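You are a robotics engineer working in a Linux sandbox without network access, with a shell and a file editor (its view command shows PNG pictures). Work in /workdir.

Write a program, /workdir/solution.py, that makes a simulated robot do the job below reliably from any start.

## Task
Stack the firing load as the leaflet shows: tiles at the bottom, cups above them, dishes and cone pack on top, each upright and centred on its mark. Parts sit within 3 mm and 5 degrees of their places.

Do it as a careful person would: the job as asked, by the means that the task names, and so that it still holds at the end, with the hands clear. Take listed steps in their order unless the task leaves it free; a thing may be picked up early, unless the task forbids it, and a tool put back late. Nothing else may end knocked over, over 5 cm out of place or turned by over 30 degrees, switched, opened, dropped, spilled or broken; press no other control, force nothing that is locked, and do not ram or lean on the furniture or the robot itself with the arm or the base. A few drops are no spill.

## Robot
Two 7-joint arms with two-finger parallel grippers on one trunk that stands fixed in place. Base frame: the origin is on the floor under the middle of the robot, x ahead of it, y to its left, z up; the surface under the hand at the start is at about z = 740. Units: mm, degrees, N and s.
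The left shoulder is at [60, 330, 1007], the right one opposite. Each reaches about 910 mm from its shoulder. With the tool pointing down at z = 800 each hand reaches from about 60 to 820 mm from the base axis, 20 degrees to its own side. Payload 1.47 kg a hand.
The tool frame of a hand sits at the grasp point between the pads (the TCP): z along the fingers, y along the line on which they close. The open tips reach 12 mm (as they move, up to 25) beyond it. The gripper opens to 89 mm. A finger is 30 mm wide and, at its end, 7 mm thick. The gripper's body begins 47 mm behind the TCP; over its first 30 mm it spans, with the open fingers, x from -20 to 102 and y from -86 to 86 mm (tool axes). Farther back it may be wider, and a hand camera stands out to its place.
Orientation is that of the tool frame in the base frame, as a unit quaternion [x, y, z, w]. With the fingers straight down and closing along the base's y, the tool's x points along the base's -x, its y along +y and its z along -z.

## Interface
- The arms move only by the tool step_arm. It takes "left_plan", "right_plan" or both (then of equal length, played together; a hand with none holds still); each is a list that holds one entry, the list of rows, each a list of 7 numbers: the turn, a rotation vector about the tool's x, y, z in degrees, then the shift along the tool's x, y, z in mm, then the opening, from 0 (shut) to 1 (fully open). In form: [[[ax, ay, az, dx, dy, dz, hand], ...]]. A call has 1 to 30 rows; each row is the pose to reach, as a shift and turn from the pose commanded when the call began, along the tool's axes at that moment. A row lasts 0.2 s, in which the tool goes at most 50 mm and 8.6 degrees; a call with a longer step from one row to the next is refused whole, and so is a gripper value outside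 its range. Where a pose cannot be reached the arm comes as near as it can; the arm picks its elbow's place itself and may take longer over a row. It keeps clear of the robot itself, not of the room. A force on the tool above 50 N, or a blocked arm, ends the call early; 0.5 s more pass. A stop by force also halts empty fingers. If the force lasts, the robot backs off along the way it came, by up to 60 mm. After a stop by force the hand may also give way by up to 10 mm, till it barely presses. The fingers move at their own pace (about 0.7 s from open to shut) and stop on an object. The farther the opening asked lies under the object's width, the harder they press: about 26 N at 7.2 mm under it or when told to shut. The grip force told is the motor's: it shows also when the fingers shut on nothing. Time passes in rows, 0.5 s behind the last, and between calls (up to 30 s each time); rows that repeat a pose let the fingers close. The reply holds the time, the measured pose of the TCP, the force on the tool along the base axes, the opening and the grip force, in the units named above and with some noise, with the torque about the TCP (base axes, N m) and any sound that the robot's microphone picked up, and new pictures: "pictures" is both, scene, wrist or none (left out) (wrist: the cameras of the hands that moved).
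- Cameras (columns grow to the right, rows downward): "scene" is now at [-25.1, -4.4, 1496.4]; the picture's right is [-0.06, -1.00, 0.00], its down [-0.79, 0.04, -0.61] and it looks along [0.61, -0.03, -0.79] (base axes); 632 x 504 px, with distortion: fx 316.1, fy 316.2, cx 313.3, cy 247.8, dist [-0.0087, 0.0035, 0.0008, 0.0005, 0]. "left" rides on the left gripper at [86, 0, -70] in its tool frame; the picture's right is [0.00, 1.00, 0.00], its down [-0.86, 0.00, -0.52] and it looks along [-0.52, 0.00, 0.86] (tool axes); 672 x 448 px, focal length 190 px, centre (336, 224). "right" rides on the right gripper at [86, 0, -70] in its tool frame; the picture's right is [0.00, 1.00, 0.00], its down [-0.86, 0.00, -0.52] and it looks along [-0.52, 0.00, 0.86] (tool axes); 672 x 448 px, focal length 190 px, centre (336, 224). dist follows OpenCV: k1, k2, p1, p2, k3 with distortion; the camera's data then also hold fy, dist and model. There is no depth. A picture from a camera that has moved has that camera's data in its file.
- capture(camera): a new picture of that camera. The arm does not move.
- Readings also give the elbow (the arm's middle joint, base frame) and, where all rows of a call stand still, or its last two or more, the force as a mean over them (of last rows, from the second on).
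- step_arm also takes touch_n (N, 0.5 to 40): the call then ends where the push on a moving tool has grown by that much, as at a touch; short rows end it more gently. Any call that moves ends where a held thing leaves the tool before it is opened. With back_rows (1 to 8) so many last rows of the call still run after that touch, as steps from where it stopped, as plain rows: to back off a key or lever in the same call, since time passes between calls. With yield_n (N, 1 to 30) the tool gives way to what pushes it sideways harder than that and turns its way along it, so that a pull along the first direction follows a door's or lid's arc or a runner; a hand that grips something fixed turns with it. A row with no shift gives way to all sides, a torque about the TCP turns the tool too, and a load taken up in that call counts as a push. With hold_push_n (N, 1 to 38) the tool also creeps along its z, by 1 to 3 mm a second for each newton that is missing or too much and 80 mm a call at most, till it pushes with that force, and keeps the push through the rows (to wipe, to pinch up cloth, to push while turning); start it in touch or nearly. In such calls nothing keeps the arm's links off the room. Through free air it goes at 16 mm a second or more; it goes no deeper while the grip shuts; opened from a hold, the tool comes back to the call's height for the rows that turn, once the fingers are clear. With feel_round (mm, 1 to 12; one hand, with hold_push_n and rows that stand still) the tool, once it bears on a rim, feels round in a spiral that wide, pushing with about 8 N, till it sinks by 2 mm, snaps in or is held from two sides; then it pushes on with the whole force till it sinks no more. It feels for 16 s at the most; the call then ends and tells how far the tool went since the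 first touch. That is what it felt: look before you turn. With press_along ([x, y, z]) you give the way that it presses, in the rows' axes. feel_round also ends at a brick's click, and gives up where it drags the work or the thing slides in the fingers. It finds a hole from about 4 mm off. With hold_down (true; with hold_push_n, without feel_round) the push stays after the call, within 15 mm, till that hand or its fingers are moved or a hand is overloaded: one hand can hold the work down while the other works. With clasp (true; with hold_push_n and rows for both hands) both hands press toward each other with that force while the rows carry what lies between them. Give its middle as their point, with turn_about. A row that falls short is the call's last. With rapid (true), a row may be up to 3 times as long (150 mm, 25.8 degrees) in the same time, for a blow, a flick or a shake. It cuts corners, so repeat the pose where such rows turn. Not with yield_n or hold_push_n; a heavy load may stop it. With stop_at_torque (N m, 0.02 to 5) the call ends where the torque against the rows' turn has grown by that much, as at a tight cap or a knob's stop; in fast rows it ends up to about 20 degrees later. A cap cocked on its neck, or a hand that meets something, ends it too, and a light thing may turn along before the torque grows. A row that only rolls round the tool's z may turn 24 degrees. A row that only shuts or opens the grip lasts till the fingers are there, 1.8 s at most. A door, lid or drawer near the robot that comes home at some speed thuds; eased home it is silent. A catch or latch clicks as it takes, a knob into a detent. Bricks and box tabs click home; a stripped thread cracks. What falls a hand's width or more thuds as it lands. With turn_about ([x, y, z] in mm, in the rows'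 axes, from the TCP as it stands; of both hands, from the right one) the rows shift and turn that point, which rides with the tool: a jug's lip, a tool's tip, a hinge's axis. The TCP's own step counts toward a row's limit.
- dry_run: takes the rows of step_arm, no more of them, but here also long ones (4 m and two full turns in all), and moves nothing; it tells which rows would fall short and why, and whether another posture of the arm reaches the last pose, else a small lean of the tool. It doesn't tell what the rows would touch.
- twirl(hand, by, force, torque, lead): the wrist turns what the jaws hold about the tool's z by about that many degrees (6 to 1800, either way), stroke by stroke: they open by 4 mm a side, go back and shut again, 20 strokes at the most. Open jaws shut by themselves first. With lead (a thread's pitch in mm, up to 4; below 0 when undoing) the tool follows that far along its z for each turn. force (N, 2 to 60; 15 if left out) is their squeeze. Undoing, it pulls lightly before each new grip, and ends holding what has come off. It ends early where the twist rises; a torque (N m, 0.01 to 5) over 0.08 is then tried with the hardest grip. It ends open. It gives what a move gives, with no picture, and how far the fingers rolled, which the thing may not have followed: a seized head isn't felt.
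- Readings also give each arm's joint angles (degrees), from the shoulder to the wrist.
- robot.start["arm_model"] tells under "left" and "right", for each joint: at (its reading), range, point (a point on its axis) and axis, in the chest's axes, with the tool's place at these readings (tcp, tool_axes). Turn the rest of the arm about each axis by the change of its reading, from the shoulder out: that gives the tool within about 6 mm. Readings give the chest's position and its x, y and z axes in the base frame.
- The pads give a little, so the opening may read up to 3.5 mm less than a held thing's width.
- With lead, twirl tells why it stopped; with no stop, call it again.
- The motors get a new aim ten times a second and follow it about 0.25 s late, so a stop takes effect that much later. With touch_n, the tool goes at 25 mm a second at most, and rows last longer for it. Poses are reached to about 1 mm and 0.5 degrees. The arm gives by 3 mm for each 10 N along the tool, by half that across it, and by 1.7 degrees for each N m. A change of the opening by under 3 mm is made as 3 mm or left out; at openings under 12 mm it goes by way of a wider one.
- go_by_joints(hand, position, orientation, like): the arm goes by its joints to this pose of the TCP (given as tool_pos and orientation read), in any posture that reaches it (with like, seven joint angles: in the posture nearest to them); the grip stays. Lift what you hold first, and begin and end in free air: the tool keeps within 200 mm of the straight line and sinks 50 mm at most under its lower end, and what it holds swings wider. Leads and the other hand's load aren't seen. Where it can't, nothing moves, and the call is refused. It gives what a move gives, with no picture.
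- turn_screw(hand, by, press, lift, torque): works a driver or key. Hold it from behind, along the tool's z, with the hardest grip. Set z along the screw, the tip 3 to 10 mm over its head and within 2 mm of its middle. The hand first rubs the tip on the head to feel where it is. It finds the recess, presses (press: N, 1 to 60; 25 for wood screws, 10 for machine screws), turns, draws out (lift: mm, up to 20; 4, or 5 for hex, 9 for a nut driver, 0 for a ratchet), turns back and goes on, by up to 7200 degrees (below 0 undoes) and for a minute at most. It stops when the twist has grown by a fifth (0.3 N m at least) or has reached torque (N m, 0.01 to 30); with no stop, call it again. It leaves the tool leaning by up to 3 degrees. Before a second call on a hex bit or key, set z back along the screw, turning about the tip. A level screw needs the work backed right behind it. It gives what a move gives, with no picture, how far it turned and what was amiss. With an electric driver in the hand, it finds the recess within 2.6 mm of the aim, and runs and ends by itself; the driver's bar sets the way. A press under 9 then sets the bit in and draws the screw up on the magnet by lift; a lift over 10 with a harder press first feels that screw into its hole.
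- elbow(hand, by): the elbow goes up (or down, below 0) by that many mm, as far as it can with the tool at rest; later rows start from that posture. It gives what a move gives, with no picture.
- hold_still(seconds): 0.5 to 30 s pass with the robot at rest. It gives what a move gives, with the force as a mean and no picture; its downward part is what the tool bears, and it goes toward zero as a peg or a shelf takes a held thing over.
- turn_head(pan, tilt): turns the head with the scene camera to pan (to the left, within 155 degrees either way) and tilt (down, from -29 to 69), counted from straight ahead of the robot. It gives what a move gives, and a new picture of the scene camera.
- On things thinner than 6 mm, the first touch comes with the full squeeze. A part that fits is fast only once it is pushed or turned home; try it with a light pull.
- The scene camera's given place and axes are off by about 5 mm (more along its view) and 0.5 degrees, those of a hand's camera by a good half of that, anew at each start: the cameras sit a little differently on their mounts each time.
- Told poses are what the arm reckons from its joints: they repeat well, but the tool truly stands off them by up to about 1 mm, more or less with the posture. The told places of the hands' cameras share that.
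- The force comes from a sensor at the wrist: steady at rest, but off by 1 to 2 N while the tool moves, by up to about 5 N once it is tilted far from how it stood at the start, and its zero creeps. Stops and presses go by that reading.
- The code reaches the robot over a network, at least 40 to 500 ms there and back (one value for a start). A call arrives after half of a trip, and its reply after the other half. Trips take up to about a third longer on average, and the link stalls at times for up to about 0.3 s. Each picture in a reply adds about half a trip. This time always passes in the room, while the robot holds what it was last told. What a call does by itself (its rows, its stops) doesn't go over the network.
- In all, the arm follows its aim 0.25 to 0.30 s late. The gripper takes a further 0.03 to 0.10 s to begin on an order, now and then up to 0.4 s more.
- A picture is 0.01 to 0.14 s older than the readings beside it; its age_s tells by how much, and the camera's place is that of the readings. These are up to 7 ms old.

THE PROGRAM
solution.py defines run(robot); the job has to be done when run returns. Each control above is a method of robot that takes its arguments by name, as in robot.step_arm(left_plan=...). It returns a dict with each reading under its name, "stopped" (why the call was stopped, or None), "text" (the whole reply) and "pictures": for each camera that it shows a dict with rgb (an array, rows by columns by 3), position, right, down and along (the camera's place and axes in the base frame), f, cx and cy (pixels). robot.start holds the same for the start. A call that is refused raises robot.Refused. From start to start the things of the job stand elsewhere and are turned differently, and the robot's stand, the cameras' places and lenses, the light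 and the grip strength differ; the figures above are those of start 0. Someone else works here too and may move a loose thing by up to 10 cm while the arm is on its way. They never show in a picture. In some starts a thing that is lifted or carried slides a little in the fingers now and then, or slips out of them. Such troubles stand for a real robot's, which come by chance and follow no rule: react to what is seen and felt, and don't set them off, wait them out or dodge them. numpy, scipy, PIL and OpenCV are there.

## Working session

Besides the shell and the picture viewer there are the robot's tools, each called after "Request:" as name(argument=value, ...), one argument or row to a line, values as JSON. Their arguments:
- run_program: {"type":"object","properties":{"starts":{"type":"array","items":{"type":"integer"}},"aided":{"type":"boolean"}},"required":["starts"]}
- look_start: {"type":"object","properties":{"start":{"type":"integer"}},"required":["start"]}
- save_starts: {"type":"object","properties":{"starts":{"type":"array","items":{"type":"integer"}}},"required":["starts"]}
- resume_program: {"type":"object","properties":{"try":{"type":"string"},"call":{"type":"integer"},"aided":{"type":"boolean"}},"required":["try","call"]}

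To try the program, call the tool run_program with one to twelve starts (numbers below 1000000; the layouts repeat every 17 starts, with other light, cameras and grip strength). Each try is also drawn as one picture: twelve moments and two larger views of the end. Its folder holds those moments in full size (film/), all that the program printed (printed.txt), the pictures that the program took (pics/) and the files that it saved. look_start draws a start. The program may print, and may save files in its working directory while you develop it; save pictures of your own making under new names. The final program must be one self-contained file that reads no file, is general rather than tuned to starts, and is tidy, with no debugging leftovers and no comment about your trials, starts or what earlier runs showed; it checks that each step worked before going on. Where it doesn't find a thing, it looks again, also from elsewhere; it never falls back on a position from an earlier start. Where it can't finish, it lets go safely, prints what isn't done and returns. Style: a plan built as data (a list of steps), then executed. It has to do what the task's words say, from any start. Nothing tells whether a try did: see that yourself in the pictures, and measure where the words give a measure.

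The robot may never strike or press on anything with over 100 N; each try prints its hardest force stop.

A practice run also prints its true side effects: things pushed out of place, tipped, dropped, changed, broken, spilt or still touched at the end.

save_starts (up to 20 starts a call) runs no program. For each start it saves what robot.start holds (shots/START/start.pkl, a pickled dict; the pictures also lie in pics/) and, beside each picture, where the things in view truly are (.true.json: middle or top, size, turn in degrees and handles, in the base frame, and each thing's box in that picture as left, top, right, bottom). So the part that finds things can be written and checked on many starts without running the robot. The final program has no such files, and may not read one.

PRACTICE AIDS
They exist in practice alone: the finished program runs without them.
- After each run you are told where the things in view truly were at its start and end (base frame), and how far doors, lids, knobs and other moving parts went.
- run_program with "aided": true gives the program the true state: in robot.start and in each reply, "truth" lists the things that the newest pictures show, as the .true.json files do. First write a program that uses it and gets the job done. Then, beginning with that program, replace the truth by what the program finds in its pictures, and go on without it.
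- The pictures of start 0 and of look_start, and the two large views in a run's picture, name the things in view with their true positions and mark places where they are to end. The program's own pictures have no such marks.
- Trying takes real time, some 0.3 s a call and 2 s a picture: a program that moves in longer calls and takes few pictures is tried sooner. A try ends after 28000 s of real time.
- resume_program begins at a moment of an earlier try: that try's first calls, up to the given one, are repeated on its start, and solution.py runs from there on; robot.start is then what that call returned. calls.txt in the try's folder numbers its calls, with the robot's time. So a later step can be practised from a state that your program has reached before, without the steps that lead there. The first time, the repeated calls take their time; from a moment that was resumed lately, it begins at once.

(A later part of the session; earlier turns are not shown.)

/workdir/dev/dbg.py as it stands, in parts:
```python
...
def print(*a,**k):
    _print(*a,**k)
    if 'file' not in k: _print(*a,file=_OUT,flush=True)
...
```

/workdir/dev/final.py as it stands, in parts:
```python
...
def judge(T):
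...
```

Request:
run_program(
  starts=[406,407,408,409,410,411],
)

```text
start 406: the program ran to its end; ended at 832 s after 372 calls; force stops 0; side effects: none; picture: runs/034_start406/film.png
truly, at the start (base frame, mm): bottom kiln shelf middle [699.0, -31.0, 750.0], turned 175.0 degrees; unfired pink tile middle [471.0, -190.0, 744.0], turned -134.0 degrees; unfired pink tile middle [465.0, -297.0, 744.0], turned -131.0 degrees; short kiln prop middle [529.0, 359.0, 761.0], turned -89.0 degrees; short kiln prop middle [453.0, 165.0, 761.0], turned 160.0 degrees; short kiln prop middle [524.0, 130.0, 761.0], turned -139.0 degrees; slotted kiln shelf middle [683.0, 272.0, 745.0], turned 179.0 degrees; unfired teal cup middle [602.0, -190.0, 762.0], turned -20.0 degrees; unfired teal cup middle [543.0, -303.0, 762.0], turned 82.0 degrees; tall kiln prop middle [763.0, 107.0, 776.0], turned 35.0 degrees; tall kiln prop middle [500.0, 26.0, 776.0], turned -65.0 degrees; tall kiln prop middle [537.0, -84.0, 776.0], turned 142.0 degrees; slotted kiln shelf middle [708.0, -363.0, 745.0], turned 176.0 degrees; unfired yellow dish middle [428.0, -387.0, 750.0], turned -92.0 degrees; unfired yellow dish middle [518.0, -396.0, 750.0], turned -72.0 degrees; cone pack middle [476.0, -92.0, 758.0], turned -119.0 degrees
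truly, at the end (base frame, mm): bottom kiln shelf middle [699.0, -31.0, 750.0], turned 175.0 degrees; unfired pink tile middle [640.0, -25.0, 758.0], turned -95.0 degrees; unfired pink tile middle [758.0, -36.0, 758.0], turned -95.0 degrees; short kiln prop middle [617.0, -77.0, 775.0], turned 154.0 degrees; short kiln prop middle [772.0, -92.0, 775.0], turned -109.0 degrees; slotted kiln shelf middle [699.0, -30.0, 851.0], turned 175.0 degrees; unfired teal cup middle [641.0, -25.0, 812.0], turned -9.0 degrees; unfired teal cup middle [758.0, -36.0, 812.0], turned 92.0 degrees; tall kiln prop middle [705.0, 23.0, 826.0], turned 29.0 degrees; tall kiln prop middle [772.0, -92.0, 826.0], turned -70.0 degrees; tall kiln prop middle [617.0, -77.0, 826.0], turned 93.0 degrees; slotted kiln shelf middle [699.0, -31.0, 785.0], turned 175.0 degrees; unfired yellow dish middle [758.0, -36.0, 866.0], turned -68.0 degrees; unfired yellow dish middle [641.0, -25.0, 866.0], turned -78.0 degrees; cone pack middle [694.0, -83.0, 874.0], turned 174.0 degrees; corner button middle [629.0, 522.0, 749.0], turned -90.0 degrees
At the first short prop on its peg: the short prop is not where it was.
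The firing load is stacked.

start 407: the program ran to its end; ended at 752 s after 386 calls; force stops 0; side effects: none; picture: runs/034_start407/film.png
truly, at the start (base frame, mm): bottom kiln shelf middle [550.0, 43.0, 750.0], turned -92.0 degrees; unfired pink tile middle [355.0, 25.0, 744.0], turned -56.0 degrees; unfired pink tile middle [358.0, -170.0, 744.0], turned -67.0 degrees; short kiln prop middle [482.0, 236.0, 761.0], turned 128.0 degrees; short kiln prop middle [431.0, 231.0, 761.0], turned -56.0 degrees; short kiln prop middle [432.0, 149.0, 761.0], turned 38.0 degrees; slotted kiln shelf middle [601.0, 306.0, 745.0], turned -92.0 degrees; unfired teal cup middle [507.0, -112.0, 762.0], turned -117.0 degrees; unfired teal cup middle [555.0, -241.0, 762.0], turned -95.0 degrees; tall kiln prop middle [600.0, -112.0, 776.0], turned -22.0 degrees; tall kiln prop middle [411.0, 384.0, 776.0], turned 60.0 degrees; tall kiln prop middle [345.0, 262.0, 776.0], turned 133.0 degrees; slotted kiln shelf middle [692.0, -325.0, 745.0], turned 80.0 degrees; unfired yellow dish middle [363.0, -365.0, 750.0], turned -139.0 degrees; unfired yellow dish middle [479.0, -266.0, 750.0], turned -70.0 degrees; cone pack middle [428.0, 23.0, 758.0], turned -141.0 degrees
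truly, at the end (base frame, mm): bottom kiln shelf middle [550.0, 43.0, 750.0], turned -92.0 degrees; unfired pink tile middle [548.0, -16.0, 758.0], turned -92.0 degrees; short kiln prop middle [601.0, -37.0, 775.0], turned -66.0 degrees; short kiln prop middle [496.0, 45.0, 775.0], turned -9.0 degrees; slotted kiln shelf middle [551.0, 43.0, 785.0], turned -92.0 degrees; unfired teal cup middle [549.0, -16.0, 812.0], turned -133.0 degrees; tall kiln prop middle [602.0, -37.0, 826.0], turned -28.0 degrees; tall kiln prop middle [496.0, 44.0, 826.0], turned 56.0 degrees; tall kiln prop middle [607.0, 120.0, 826.0], turned 131.0 degrees; slotted kiln shelf middle [551.0, 44.0, 851.0], turned -92.0 degrees; unfired yellow dish middle [549.0, -16.0, 866.0], turned -125.0 degrees; unfired yellow dish middle [552.0, 102.0, 866.0], turned -66.0 degrees; cone pack middle [603.0, 41.0, 874.0], turned -92.0 degrees; grooved post middle [431.0, -690.0, 804.0], turned -90.0 degrees; corner button middle [529.0, 572.0, 749.0], turned -90.0 degrees; square rim middle [559.0, -555.0, 746.0], turned -87.0 degrees
At the first short prop on its peg: the short prop is not where it was.
The firing load is stacked.

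start 408: the program ran to its end; ended at 751 s after 386 calls; force stops 0; side effects: none; picture: runs/034_start408/film.png
truly, at the start (base frame, mm): bottom kiln shelf middle [638.0, -74.0, 750.0], turned 88.0 degrees; unfired pink tile middle [497.0, -259.0, 744.0], turned 92.0 degrees; unfired pink tile middle [548.0, -435.0, 744.0], turned -68.0 degrees; short kiln prop middle [639.0, 164.0, 761.0], turned 167.0 degrees; short kiln prop middle [487.0, 87.0, 761.0], turned -170.0 degrees; short kiln prop middle [421.0, 86.0, 761.0], turned -56.0 degrees; slotted kiln shelf middle [631.0, 293.0, 745.0], turned -11.0 degrees; unfired teal cup middle [516.0, -89.0, 762.0], turned -83.0 degrees; unfired teal cup middle [566.0, -257.0, 762.0], turned 107.0 degrees; tall kiln prop middle [386.0, 172.0, 776.0], turned -58.0 degrees; tall kiln prop middle [452.0, 358.0, 776.0], turned 141.0 degrees; tall kiln prop middle [568.0, 134.0, 776.0], turned -58.0 degrees; slotted kiln shelf middle [778.0, -327.0, 745.0], turned -5.0 degrees; unfired yellow dish middle [557.0, -341.0, 750.0], turned -26.0 degrees; unfired yellow dish middle [660.0, -467.0, 750.0], turned -46.0 degrees; cone pack middle [516.0, 17.0, 758.0], turned 1.0 degrees
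truly, at the end (base frame, mm): bottom kiln shelf middle [638.0, -74.0, 750.0], turned 88.0 degrees; unfired pink tile middle [640.0, -15.0, 758.0], turned 88.0 degrees; unfired pink tile middle [637.0, -133.0, 758.0], turned -2.0 degrees; short kiln prop middle [581.0, -150.0, 775.0], turned -172.0 degrees; short kiln prop middle [587.0, 5.0, 775.0], turned -58.0 degrees; slotted kiln shelf middle [639.0, -75.0, 851.0], turned 88.0 degrees; unfired teal cup middle [636.0, -133.0, 812.0], turned -84.0 degrees; unfired teal cup middle [641.0, -16.0, 812.0], turned 104.0 degrees; tall kiln prop middle [582.0, -150.0, 826.0], turned -60.0 degrees; tall kiln prop middle [693.0, -76.0, 826.0], turned 139.0 degrees; tall kiln prop middle [588.0, 6.0, 826.0], turned -60.0 degrees; slotted kiln shelf middle [639.0, -74.0, 785.0], turned 88.0 degrees; unfired yellow dish middle [642.0, -16.0, 866.0], turned -14.0 degrees; unfired yellow dish middle [637.0, -133.0, 866.0], turned -48.0 degrees; cone pack middle [586.0, -72.0, 874.0], turned 88.0 degrees; corner button middle [579.0, 522.0, 749.0], turned -90.0 degrees
At the second tile on the bottom shelf: the right hand stopped on its way: stopped in row 16 (right hand): the held thing left the tool; the commanded pose is now the measured one.
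The firing load is stacked.

start 409: the program ran to its end; ended at 855 s after 383 calls; force stops 0; side effects: none; picture: runs/034_start409/film.png
truly, at the start (base frame, mm): bottom kiln shelf middle [588.0, -4.0, 750.0], turned 165.0 degrees; unfired pink tile middle [368.0, -199.0, 744.0], turned 21.0 degrees; unfired pink tile middle [399.0, -321.0, 744.0], turned -132.0 degrees; short kiln prop middle [411.0, -122.0, 761.0], turned 126.0 degrees; short kiln prop middle [361.0, 252.0, 761.0], turned -103.0 degrees; short kiln prop middle [437.0, 130.0, 761.0], turned -65.0 degrees; slotted kiln shelf middle [614.0, 247.0, 745.0], turned -90.0 degrees; unfired teal cup middle [470.0, -159.0, 762.0], turned -100.0 degrees; unfired teal cup middle [477.0, -273.0, 762.0], turned -91.0 degrees; tall kiln prop middle [496.0, 297.0, 776.0], turned -167.0 degrees; tall kiln prop middle [359.0, 361.0, 776.0], turned -82.0 degrees; tall kiln prop middle [389.0, 102.0, 776.0], turned -169.0 degrees; slotted kiln shelf middle [604.0, -254.0, 745.0], turned -83.0 degrees; unfired yellow dish middle [443.0, -462.0, 750.0], turned 45.0 degrees; unfired yellow dish middle [628.0, -465.0, 750.0], turned -158.0 degrees; cone pack middle [358.0, -69.0, 758.0], turned 78.0 degrees
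truly, at the end (base frame, mm): bottom kiln shelf middle [588.0, -4.0, 750.0], turned 165.0 degrees; unfired pink tile middle [531.0, 11.0, 758.0], turned -105.0 degrees; short kiln prop middle [649.0, -76.0, 775.0], turned 96.0 degrees; short kiln prop middle [499.0, -36.0, 775.0], turned -103.0 degrees; slotted kiln shelf middle [589.0, -4.0, 785.0], turned 165.0 degrees; unfired teal cup middle [532.0, 12.0, 812.0], turned -104.0 degrees; unfired teal cup middle [645.0, -20.0, 812.0], turned -93.0 degrees; tall kiln prop middle [602.0, 49.0, 826.0], turned -167.0 degrees; tall kiln prop middle [499.0, -37.0, 826.0], turned -82.0 degrees; tall kiln prop middle [650.0, -76.0, 826.0], turned -169.0 degrees; slotted kiln shelf middle [588.0, -4.0, 851.0], turned 165.0 degrees; unfired yellow dish middle [645.0, -20.0, 866.0], turned 45.0 degrees; unfired yellow dish middle [531.0, 11.0, 866.0], turned -157.0 degrees; cone pack middle [574.0, -55.0, 874.0], turned 165.0 degrees; corner button middle [529.0, 522.0, 749.0], turned -90.0 degrees; corner button middle [589.0, 522.0, 749.0], turned -90.0 degrees
At the second tile on the bottom shelf: the right hand stopped on its way: stopped in row 8 (right hand): the held thing left the tool; the commanded pose is now the measured one.
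The firing load is stacked.

start 410: the program ran to its end; ended at 707 s after 353 calls; force stops 0; side effects: none; picture: runs/034_start410/film.png
truly, at the start (base frame, mm): bottom kiln shelf middle [655.0, 102.0, 750.0], turned 80.0 degrees; unfired pink tile middle [414.0, -77.0, 744.0], turned 156.0 degrees; unfired pink tile middle [425.0, -191.0, 744.0], turned -20.0 degrees; short kiln prop middle [493.0, 229.0, 761.0], turned 54.0 degrees; short kiln prop middle [454.0, 96.0, 761.0], turned 167.0 degrees; short kiln prop middle [491.0, 408.0, 761.0], turned 161.0 degrees; slotted kiln shelf middle [666.0, 356.0, 745.0], turned -83.0 degrees; unfired teal cup middle [497.0, -81.0, 762.0], turned 26.0 degrees; unfired teal cup middle [524.0, -186.0, 762.0], turned 129.0 degrees; tall kiln prop middle [384.0, 266.0, 776.0], turned 112.0 degrees; tall kiln prop middle [527.0, 80.0, 776.0], turned -15.0 degrees; tall kiln prop middle [510.0, 318.0, 776.0], turned -103.0 degrees; slotted kiln shelf middle [663.0, -142.0, 745.0], turned -87.0 degrees; unfired yellow dish middle [404.0, -358.0, 750.0], turned 77.0 degrees; unfired yellow dish middle [569.0, -329.0, 750.0], turned -125.0 degrees; cone pack middle [457.0, 17.0, 758.0], turned -63.0 degrees
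truly, at the end (base frame, mm): bottom kiln shelf middle [655.0, 102.0, 750.0], turned 80.0 degrees; unfired pink tile middle [645.0, 44.0, 758.0], turned 170.0 degrees; short kiln prop middle [588.0, 35.0, 775.0], turned 157.0 degrees; short kiln prop middle [615.0, 188.0, 775.0], turned 166.0 degrees; slotted kiln shelf middle [655.0, 103.0, 785.0], turned 80.0 degrees; tall kiln prop middle [709.0, 94.0, 826.0], turned 103.0 degrees; tall kiln prop middle [588.0, 34.0, 826.0], turned -25.0 degrees; tall kiln prop middle [615.0, 189.0, 826.0], turned -98.0 degrees; slotted kiln shelf middle [655.0, 103.0, 851.0], turned 80.0 degrees; unfired yellow dish middle [665.0, 161.0, 866.0], turned 127.0 degrees; unfired yellow dish middle [645.0, 45.0, 866.0], turned -120.0 degrees; cone pack middle [603.0, 112.0, 874.0], turned 80.0 degrees; grooved post middle [481.0, -690.0, 804.0], turned -90.0 degrees; corner button middle [579.0, 572.0, 749.0], turned -90.0 degrees; grooved post middle [543.0, -690.0, 804.0], turned 0.0 degrees; square rim middle [609.0, -555.0, 746.0], turned -87.0 degrees
The firing load is stacked.

start 411: the program ran to its end; ended at 725 s after 379 calls; force stops 0; side effects: none; picture: runs/034_start411/film.png
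truly, at the start (base frame, mm): bottom kiln shelf middle [640.0, -93.0, 750.0], turned -91.0 degrees; unfired pink tile middle [483.0, -241.0, 744.0], turned 88.0 degrees; unfired pink tile middle [448.0, -311.0, 744.0], turned -96.0 degrees; short kiln prop middle [459.0, -100.0, 761.0], turned 117.0 degrees; short kiln prop middle [522.0, 213.0, 761.0], turned 75.0 degrees; short kiln prop middle [542.0, 136.0, 761.0], turned 125.0 degrees; slotted kiln shelf middle [712.0, 210.0, 745.0], turned -76.0 degrees; unfired teal cup middle [520.0, -154.0, 762.0], turned -80.0 degrees; unfired teal cup middle [569.0, -298.0, 762.0], turned -110.0 degrees; tall kiln prop middle [513.0, 321.0, 776.0], turned 166.0 degrees; tall kiln prop middle [474.0, 136.0, 776.0], turned -24.0 degrees; tall kiln prop middle [510.0, -37.0, 776.0], turned -25.0 degrees; slotted kiln shelf middle [702.0, -314.0, 745.0], turned -99.0 degrees; unfired yellow dish middle [492.0, -422.0, 750.0], turned -85.0 degrees; unfired yellow dish middle [576.0, -392.0, 750.0], turned -90.0 degrees; cone pack middle [527.0, 77.0, 758.0], turned 8.0 degrees
truly, at the end (base frame, mm): bottom kiln shelf middle [640.0, -93.0, 750.0], turned -91.0 degrees; unfired pink tile middle [642.0, -33.0, 758.0], turned 88.0 degrees; unfired pink tile middle [638.0, -152.0, 758.0], turned -91.0 degrees; short kiln prop middle [586.0, -91.0, 775.0], turned 59.0 degrees; short kiln prop middle [692.0, -172.0, 775.0], turned 169.0 degrees; slotted kiln shelf middle [641.0, -93.0, 851.0], turned -91.0 degrees; unfired teal cup middle [642.0, -33.0, 812.0], turned -81.0 degrees; unfired teal cup middle [639.0, -152.0, 812.0], turned -112.0 degrees; tall kiln prop middle [586.0, -92.0, 826.0], turned 165.0 degrees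; tall kiln prop middle [692.0, -172.0, 826.0], turned -26.0 degrees; tall kiln prop middle [697.0, -16.0, 826.0], turned -27.0 degrees; slotted kiln shelf middle [640.0, -93.0, 785.0], turned -91.0 degrees; unfired yellow dish middle [642.0, -34.0, 866.0], turned -87.0 degrees; unfired yellow dish middle [639.0, -152.0, 866.0], turned -76.0 degrees; cone pack middle [693.0, -94.0, 874.0], turned -91.0 degrees; corner button middle [629.0, 472.0, 749.0], turned -90.0 degrees
At the second tile on the bottom shelf: the right hand stopped on its way: stopped in row 7 (right hand): the held thing left the tool; the commanded pose is now the measured one.
The firing load is stacked.
```

```bash
cd /workdir; ls runs/034_start406 | head -20; cat > dev/judge_text.py <<'EOF'
"""measure the true end lists of the tool's replies"""
import sys,re; sys.path.insert(0,'/workdir/dev')
from final import *
for line in open(sys.argv[1]):
    if not line.strip(): continue
    tag,rest=line.split(':',1)
    T=[dict(name=n.strip(),centre=[float(x) for x in c.split(',')],yaw=float(y)) for n,c,y in re.findall(r'([a-z ]+) middle \[([^\]]+)\], turned (-?[\d.]+)',rest)]
    J=judge(T); w=max(J,key=lambda j:max(j[2:4]))
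    print(tag,len(J),'of 15 listed; worst',w[0].name,np.round(w[1:],1),'worst yaw',max(j[4] for j in J))
EOF
cat > dev/ends_034.txt <<'EOF'
406: bottom kiln shelf middle [699.0, -31.0, 750.0], turned 175.0 degrees; unfired pink tile middle [640.0, -25.0, 758.0], turned -95.0 degrees; unfired pink tile middle [758.0, -36.0, 758.0], turned -95.0 degrees; short kiln prop middle [617.0, -77.0, 775.0], turned 154.0 degrees; short kiln prop middle [772.0, -92.0, 775.0], turned -109.0 degrees; slotted kiln shelf middle [699.0, -30.0, 851.0], turned 175.0 degrees; unfired teal cup middle [641.0, -25.0, 812.0], turned -9.0 degrees; unfired teal cup middle [758.0, -36.0, 812.0], turned 92.0 degrees; tall kiln prop middle [705.0, 23.0, 826.0], turned 29.0 degrees; tall kiln prop middle [772.0, -92.0, 826.0], turned -70.0 degrees; tall kiln prop middle [617.0, -77.0, 826.0], turned 93.0 degrees; slotted kiln shelf middle [699.0, -31.0, 785.0], turned 175.0 degrees; unfired yellow dish middle [758.0, -36.0, 866.0], turned -68.0 degrees; unfired yellow dish middle [641.0, -25.0, 866.0], turned -78.0 degrees; cone pack middle [694.0, -83.0, 874.0], turned 174.0 degrees
407: bottom kiln shelf middle [550.0, 43.0, 750.0], turned -92.0 degrees; unfired pink tile middle [548.0, -16.0, 758.0], turned -92.0 degrees; short kiln prop middle [601.0, -37.0, 775.0], turned -66.0 degrees; short kiln prop middle [496.0, 45.0, 775.0], turned -9.0 degrees; slotted kiln shelf middle [551.0, 43.0, 785.0], turned -92.0 degrees; unfired teal cup middle [549.0, -16.0, 812.0], turned -133.0 degrees; tall kiln prop middle [602.0, -37.0, 826.0], turned -28.0 degrees; tall kiln prop middle [496.0, 44.0, 826.0], turned 56.0 degrees; tall kiln prop middle [607.0, 120.0, 826.0], turned 131.0 degrees; slotted kiln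 shelf middle [551.0, 44.0, 851.0], turned -92.0 degrees; unfired yellow dish middle [549.0, -16.0, 866.0], turned -125.0 degrees; unfired yellow dish middle [552.0, 102.0, 866.0], turned -66.0 degrees; cone pack middle [603.0, 41.0, 874.0], turned -92.0 degrees
408: bottom kiln shelf middle [638.0, -74.0, 750.0], turned 88.0 degrees; unfired pink tile middle [640.0, -15.0, 758.0], turned 88.0 degrees; unfired pink tile middle [637.0, -133.0, 758.0], turned -2.0 degrees; short kiln prop middle [581.0, -150.0, 775.0], turned -172.0 degrees; short kiln prop middle [587.0, 5.0, 775.0], turned -58.0 degrees; slotted kiln shelf middle [639.0, -75.0, 851.0], turned 88.0 degrees; unfired teal cup middle [636.0, -133.0, 812.0], turned -84.0 degrees; unfired teal cup middle [641.0, -16.0, 812.0], turned 104.0 degrees; tall kiln prop middle [582.0, -150.0, 826.0], turned -60.0 degrees; tall kiln prop middle [693.0, -76.0, 826.0], turned 139.0 degrees; tall kiln prop middle [588.0, 6.0, 826.0], turned -60.0 degrees; slotted kiln shelf middle [639.0, -74.0, 785.0], turned 88.0 degrees; unfired yellow dish middle [642.0, -16.0, 866.0], turned -14.0 degrees; unfired yellow dish middle [637.0, -133.0, 866.0], turned -48.0 degrees; cone pack middle [586.0, -72.0, 874.0], turned 88.0 degrees
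409: bottom kiln shelf middle [588.0, -4.0, 750.0], turned 165.0 degrees; unfired pink tile middle [531.0, 11.0, 758.0], turned -105.0 degrees; short kiln prop middle [649.0, -76.0, 775.0], turned 96.0 degrees; short kiln prop middle [499.0, -36.0, 775.0], turned -103.0 degrees; slotted kiln shelf middle [589.0, -4.0, 785.0], turned 165.0 degrees; unfired teal cup middle [532.0, 12.0, 812.0], turned -104.0 degrees; unfired teal cup middle [645.0, -20.0, 812.0], turned -93.0 degrees; tall kiln prop middle [602.0, 49.0, 826.0], turned -167.0 degrees; tall kiln prop middle [499.0, -37.0, 826.0], turned -82.0 degrees; tall kiln prop middle [650.0, -76.0, 826.0], turned -169.0 degrees; slotted kiln shelf middle [588.0, -4.0, 851.0], turned 165.0 degrees; unfired yellow dish middle [645.0, -20.0, 866.0], turned 45.0 degrees; unfired yellow dish middle [531.0, 11.0, 866.0], turned -157.0 degrees; cone pack middle [574.0, -55.0, 874.0], turned 165.0 degrees
410: bottom kiln shelf middle [655.0, 102.0, 750.0], turned 80.0 degrees; unfired pink tile middle [645.0, 44.0, 758.0], turned 170.0 degrees; short kiln prop middle [588.0, 35.0, 775.0], turned 157.0 degrees; short kiln prop middle [615.0, 188.0, 775.0], turned 166.0 degrees; slotted kiln shelf middle [655.0, 103.0, 785.0], turned 80.0 degrees; tall kiln prop middle [709.0, 94.0, 826.0], turned 103.0 degrees; tall kiln prop middle [588.0, 34.0, 826.0], turned -25.0 degrees; tall kiln prop middle [615.0, 189.0, 826.0], turned -98.0 degrees; slotted kiln shelf middle [655.0, 103.0, 851.0], turned 80.0 degrees; unfired yellow dish middle [665.0, 161.0, 866.0], turned 127.0 degrees; unfired yellow dish middle [645.0, 45.0, 866.0], turned -120.0 degrees; cone pack middle [603.0, 112.0, 874.0], turned 80.0 degrees
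411: bottom kiln shelf middle [640.0, -93.0, 750.0], turned -91.0 degrees; unfired pink tile middle [642.0, -33.0, 758.0], turned 88.0 degrees; unfired pink tile middle [638.0, -152.0, 758.0], turned -91.0 degrees; short kiln prop middle [586.0, -91.0, 775.0], turned 59.0 degrees; short kiln prop middle [692.0, -172.0, 775.0], turned 169.0 degrees; slotted kiln shelf middle [641.0, -93.0, 851.0], turned -91.0 degrees; unfired teal cup middle [642.0, -33.0, 812.0], turned -81.0 degrees; unfired teal cup middle [639.0, -152.0, 812.0], turned -112.0 degrees; tall kiln prop middle [586.0, -92.0, 826.0], turned 165.0 degrees; tall kiln prop middle [692.0, -172.0, 826.0], turned -26.0 degrees; tall kiln prop middle [697.0, -16.0, 826.0], turned -27.0 degrees; slotted kiln shelf middle [640.0, -93.0, 785.0], turned -91.0 degrees; unfired yellow dish middle [642.0, -34.0, 866.0], turned -87.0 degrees; unfired yellow dish middle [639.0, -152.0, 866.0], turned -76.0 degrees; cone pack middle [693.0, -94.0, 874.0], turned -91.0 degrees
EOF
python3 dev/judge_text.py dev/ends_034.txt
```

```text
calls.txt
film
film.png
pics
printed.txt
solution.py
406 14 of 15 listed; worst tall prop [826.    1.3   1.3   0. ] worst yaw 1.0
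407 12 of 15 listed; worst cone pack [874.    0.2   1.5   0. ] worst yaw 0.0
408 14 of 15 listed; worst dish [866.    2.2   0.9   0. ] worst yaw 0.0
409 13 of 15 listed; worst tall prop [826.    0.8   1.3   0. ] worst yaw 0.0
410 11 of 15 listed; worst tall prop [826.    1.6   0.9   0. ] worst yaw 0.0
411 14 of 15 listed; worst tall prop [826.    1.6   1.6   0. ] worst yaw 1.0
```

View /workdir/runs/034_start410/film.png

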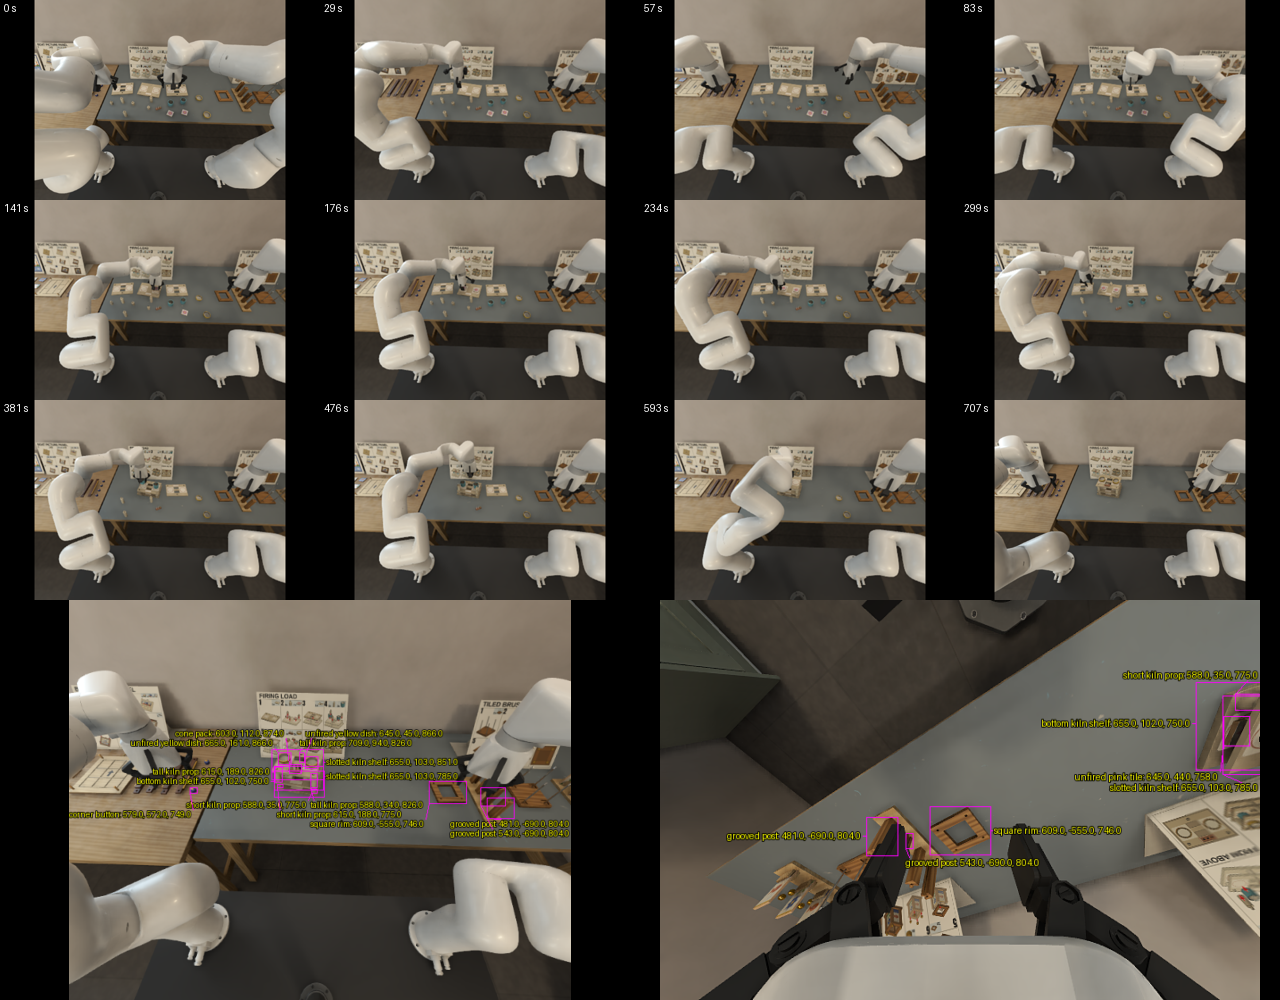

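```bash
cd /workdir; tail -5 runs/034_start410/calls.txt; for r in runs/033* runs/034*; do echo $r $(tail -1 $r/calls.txt | cut -c1-80); done; grep -n "^class \|^def \|^    def " solution.py | sed -n 1,260p
```

```text
349 695.9 s step_arm
350 696.1 s capture
351 701.6 s step_arm
352 701.9 s capture
353 707.3 s step_arm
runs/033_start400 400 912.6 s step_arm
runs/033_start401 359 705.4 s step_arm
runs/033_start402 371 742.7 s step_arm
runs/033_start403 398 935.7 s step_arm
runs/033_start404 403 869.3 s step_arm
runs/033_start405 390 801.6 s step_arm
runs/034_start406 372 831.6 s step_arm
runs/034_start407 386 752.5 s step_arm
runs/034_start408 386 750.5 s step_arm
runs/034_start409 383 854.6 s step_arm
runs/034_start410 353 707.3 s step_arm
runs/034_start411 379 725.2 s step_arm
18:class Setback(Exception):
29:def pose(position=(0, 0, 0), rotation=None):
37:def turn(vector):
41:def turn_between(start, end):
46:def upright(x, y, z, yaw=0.0):
50:def shifted(frame, by):
54:def nudged(frame, twist):
59:def apply(frame, points):
63:def inverse(frame):
67:def yaw_of(frame):
71:def tilt_of(frame):
75:def wrap(angle, period=360.0):
79:def unit(vectors):
83:def gap(a, b):
129:class Solid:
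137:    def narrow(self):
140:    def corners(self, grow=0.0):
147:    def distance(self, points):
157:    def hides(self, points, eye, grow=0.0):
178:class Edge:
189:    def only(self, keep):
194:class Patch:
203:def wall(colour, radius, levels, count):
208:def sides(colour, weight, half_x, half_y, z):
213:def area(xs, ys, z):
217:def ring(radius, z, count=20):
221:def spokes(count):
226:def circle(centre, radius, count, *cues):
231:def polygon(corners, z, spacing, *cues, trim=3.0):
243:def rectangle(centre, half_x, half_y, z, spacing, *cues):
248:def facing(edge, eye):
252:def brim(radius, z, side, eye, count, *cues):
258:def box_outline(halves, rounding, eye, spacing, *cues):
276:def flanks(radius, low, high, eye, count, *cues):
286:class Kind:
302:    def height(self):
306:    def middle(self):
310:    def steadiness(self):
315:    def overlap(self):
320:    def lead(self):
324:    def corners(self):
327:    def width(self, yaw):
331:    def rest(self, turned):
337:    def edges(self, eye):
341:class Shelf(Kind):
345:    def __init__(self, name, half_x, half_y, thickness, slotted):
369:    def width(self, yaw):
373:    def edges(self, eye):
377:class Prop(Kind):
380:    def __init__(self, name, shoulder):
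392:    def edges(self, eye):
404:class Pot(Kind):
407:    def __init__(self, name, radius, height, colour, tip_height):
418:    def edges(self, eye):
430:class Tile(Kind):
441:    def __init__(self):
449:    def edges(self, eye):
455:class ConePack(Kind):
468:    def edges(self, eye):
484:class Thing:
490:    def fallen(self):
494:    def middle(self):
498:    def top(self):
501:    def bears(self, other):
518:class Picture:
522:    def __init__(self, data, mount, gains, blockers):
535:    def camera(self):
539:    def eye(self):
542:    def project(self, points):
546:    def ground(self, pixels, z):
552:    def blank(self, image, corners):
558:    def bricks(self):
563:    def read(self, channel, pixels):
568:    def sees(self, points, others=(), margin=3.0):
580:def sample(image, pixels, border=cv2.BORDER_REPLICATE):
585:class Trace:
589:    def __init__(self, picture, kind, frame, others, span):
621:    def respond(profile, style):
627:    def across(self, frame):
631:    def slopes(self, frame, twists):
634:    def peaks(self, within):
647:def edge_weight(response):
653:class Fit:
658:    def good(self, match=0.5, seen=0.3):
662:def search(kind, frame, pictures, twists, spans, others=()):
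679:def fit(kind, frame, pictures, twists=None, spans=None, others=(), stiffness=0.02):
702:def fit_freely(kind, frame, pictures, others):
716:def robust_step(slopes, offsets, weights, scale, stiffness, moved):
726:def balance(pictures, table_z):
733:def calibrate(pictures, shelves, table_z):
799:def tool_axes(yaw, lean=0.0):
804:def tool_yaw(frame):
808:def tip_reach(opening):
813:def gripper_boxes(opening):
825:def gripper_points(opening):
840:class Hand:
843:    def __init__(self, robot, name):
859:    def read(self, reply):
868:    def cramped(self):
873:    def holding(self):
877:    def load(self):
881:    def bringing(self, target, height):
885:    def picture(self, data):
892:    def look(self):
895:    def roll(self, frame):
902:    def spare_reach(self, frame):
911:    def row(self, frame):
915:    def reaches(self, *frames):
923:    def between(self, start, end, speed, spin):
934:    def play(self, frames, **options):
952:    def move(self, *targets, speed=35.0, spin=7.5, **options):
959:    def go(self, *targets, **options):
965:    def ease(self, frame):
971:    def settle(self, target, within=0.45):
978:    def grip(self, opening):
982:    def renew_hold(self):
1003:def to_cells(points):
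1007:def to_picture(picture, z):
1013:def footprint(corners):
1020:def nearest(pictures, frame, count=6):
1025:def summits(score, count, least, apart):
1035:def blur(image, sigma):
1039:def tones(rgb, on_table):
1053:def colour_shares(tone, clipped):
1070:def share(tone, colour):
1077:class Survey:
1080:    def __init__(self, pictures, table_z, known=()):
1096:    def focus(self, z):
1100:    def leave_out(self, things):
1106:    def merged(self, images, z):
1113:    def layer(self, colour, z, doubt=0.05):
1119:    def likeness(self, kind, z):
1135:    def standing(self, kind, count):
1152:    def resemblance(self, kind, rotations, middles, pictures):
1181:    def evolve(self, kind, spot, pictures):
1203:    def lying(self, kind, count, field):
1220:    def shading(self, kind, count, shelf):
1243:    def missing(self, kinds=KIT):
1247:    def find_standing(self, kinds, by_colour=False):
1255:    def find_strays(self, kinds, field):
1270:    def find_shelves(self, field):
1274:    def find_small_parts(self, field):
1284:    def accept(self, candidates, by_colour=False, enough=np.inf):
1294:    def blocked(self, height):
1300:    def surroundings(self):
1322:def settled(kind, frame, levels):
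1334:def overlap(thing, other):
1341:class Table:
1344:    def __init__(self):
1352:    def update(self, survey):
1358:    def others(self, *things):
1372:class Relief:
1375:    def __init__(self, table, without=()):
1380:    def heights(self, margin):
1392:    def lift_needed(self, points, margin):
1398:    def clearance(self, points):
1403:    def way_over(self, points):
1412:def standing_grip(kind, yaw, lean):
1421:def turning_grip(thing, rest, axes, relief):
1450:def opened(kind, width):
1455:def hover_height(thing, tool):
1460:def pose_cost(hand, tool, rise, opening, relief):
1473:def stretch_cost(hand, tool):
1478:class Route:
1488:def best_route(hands, thing, target, relief, more_lean=0.0):
1511:def relay_route(hands, thing, target, relief):
1526:def rests(thing):
1531:def turning_picks(hands, thing, turned, relief):
1561:def turning_routes(hands, thing, turned, relief):
1585:def ranked(routes):
1589:def free_spots(kind, relief, yaws, rest=np.eye(4)):
1594:    def free(spots, room, margin):
1613:def way(hand, target, relief):
1648:def outline_points(solid, grow=0.0):
1660:class Place:
1670:class Review:
1712:class Job:
1713:    def __init__(self, robot):
1722:    def carry_out(self, plan):
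1745:    def withdraw(self):
1756:    def stacked(self):
1760:    def shelves(self):
1763:    def place_of(self, step, twist=0.0):
1770:    def in_place(self, step, thing, limits):
1775:    def reopen(self, steps):
1786:    def station(self, hand, x, y, height, yaw, lean):
1789:    def travel(self, hand, target):
1792:    def park(self, hand):
1801:    def back_out(self, hand, parked):
1811:    def make_room(self, hand):
1816:    def retire(self, hand):
1825:    def look_from(self, hand, station):
1834:    def look_round(self, views):
1841:    def survey(self, thorough):
1855:    def take_stock(self, pictures):
1868:    def find_stack(self, survey):
1883:    def find_covers(self, survey):
1891:    def measure(self, thing, pictures, span, match=0.45, depth=False):
1902:    def measure_stack(self, pictures, span=5.0):
1914:    def sight_stack(self, *pictures):
1918:    def confirm(self, pictures, limits):
1928:    def review(self, step):
1944:    def pick(self, thing, route):
1978:    def check_hold(self, hand):
1997:    def lower(self, hand, seat):
2008:    def let_go(self, hand):
2016:    def put_down(self, hand, target):
2022:    def empty_hands(self):
2038:    def righting_route(self, thing):
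2061:    def shift(self, thing, route):
2071:    def put_aside(self, thing):
2080:    def unblock(self, thing):
2089:    def tidy(self, ready):
2096:    def covers_stack(self, thing):
2102:    def place(self, step):
2143:    def thread(self, step, hand, twist):
2169:    def centre(self, step, hand, twist):
2191:def centred(thing, tool, grip):
2199:def run(robot):
```

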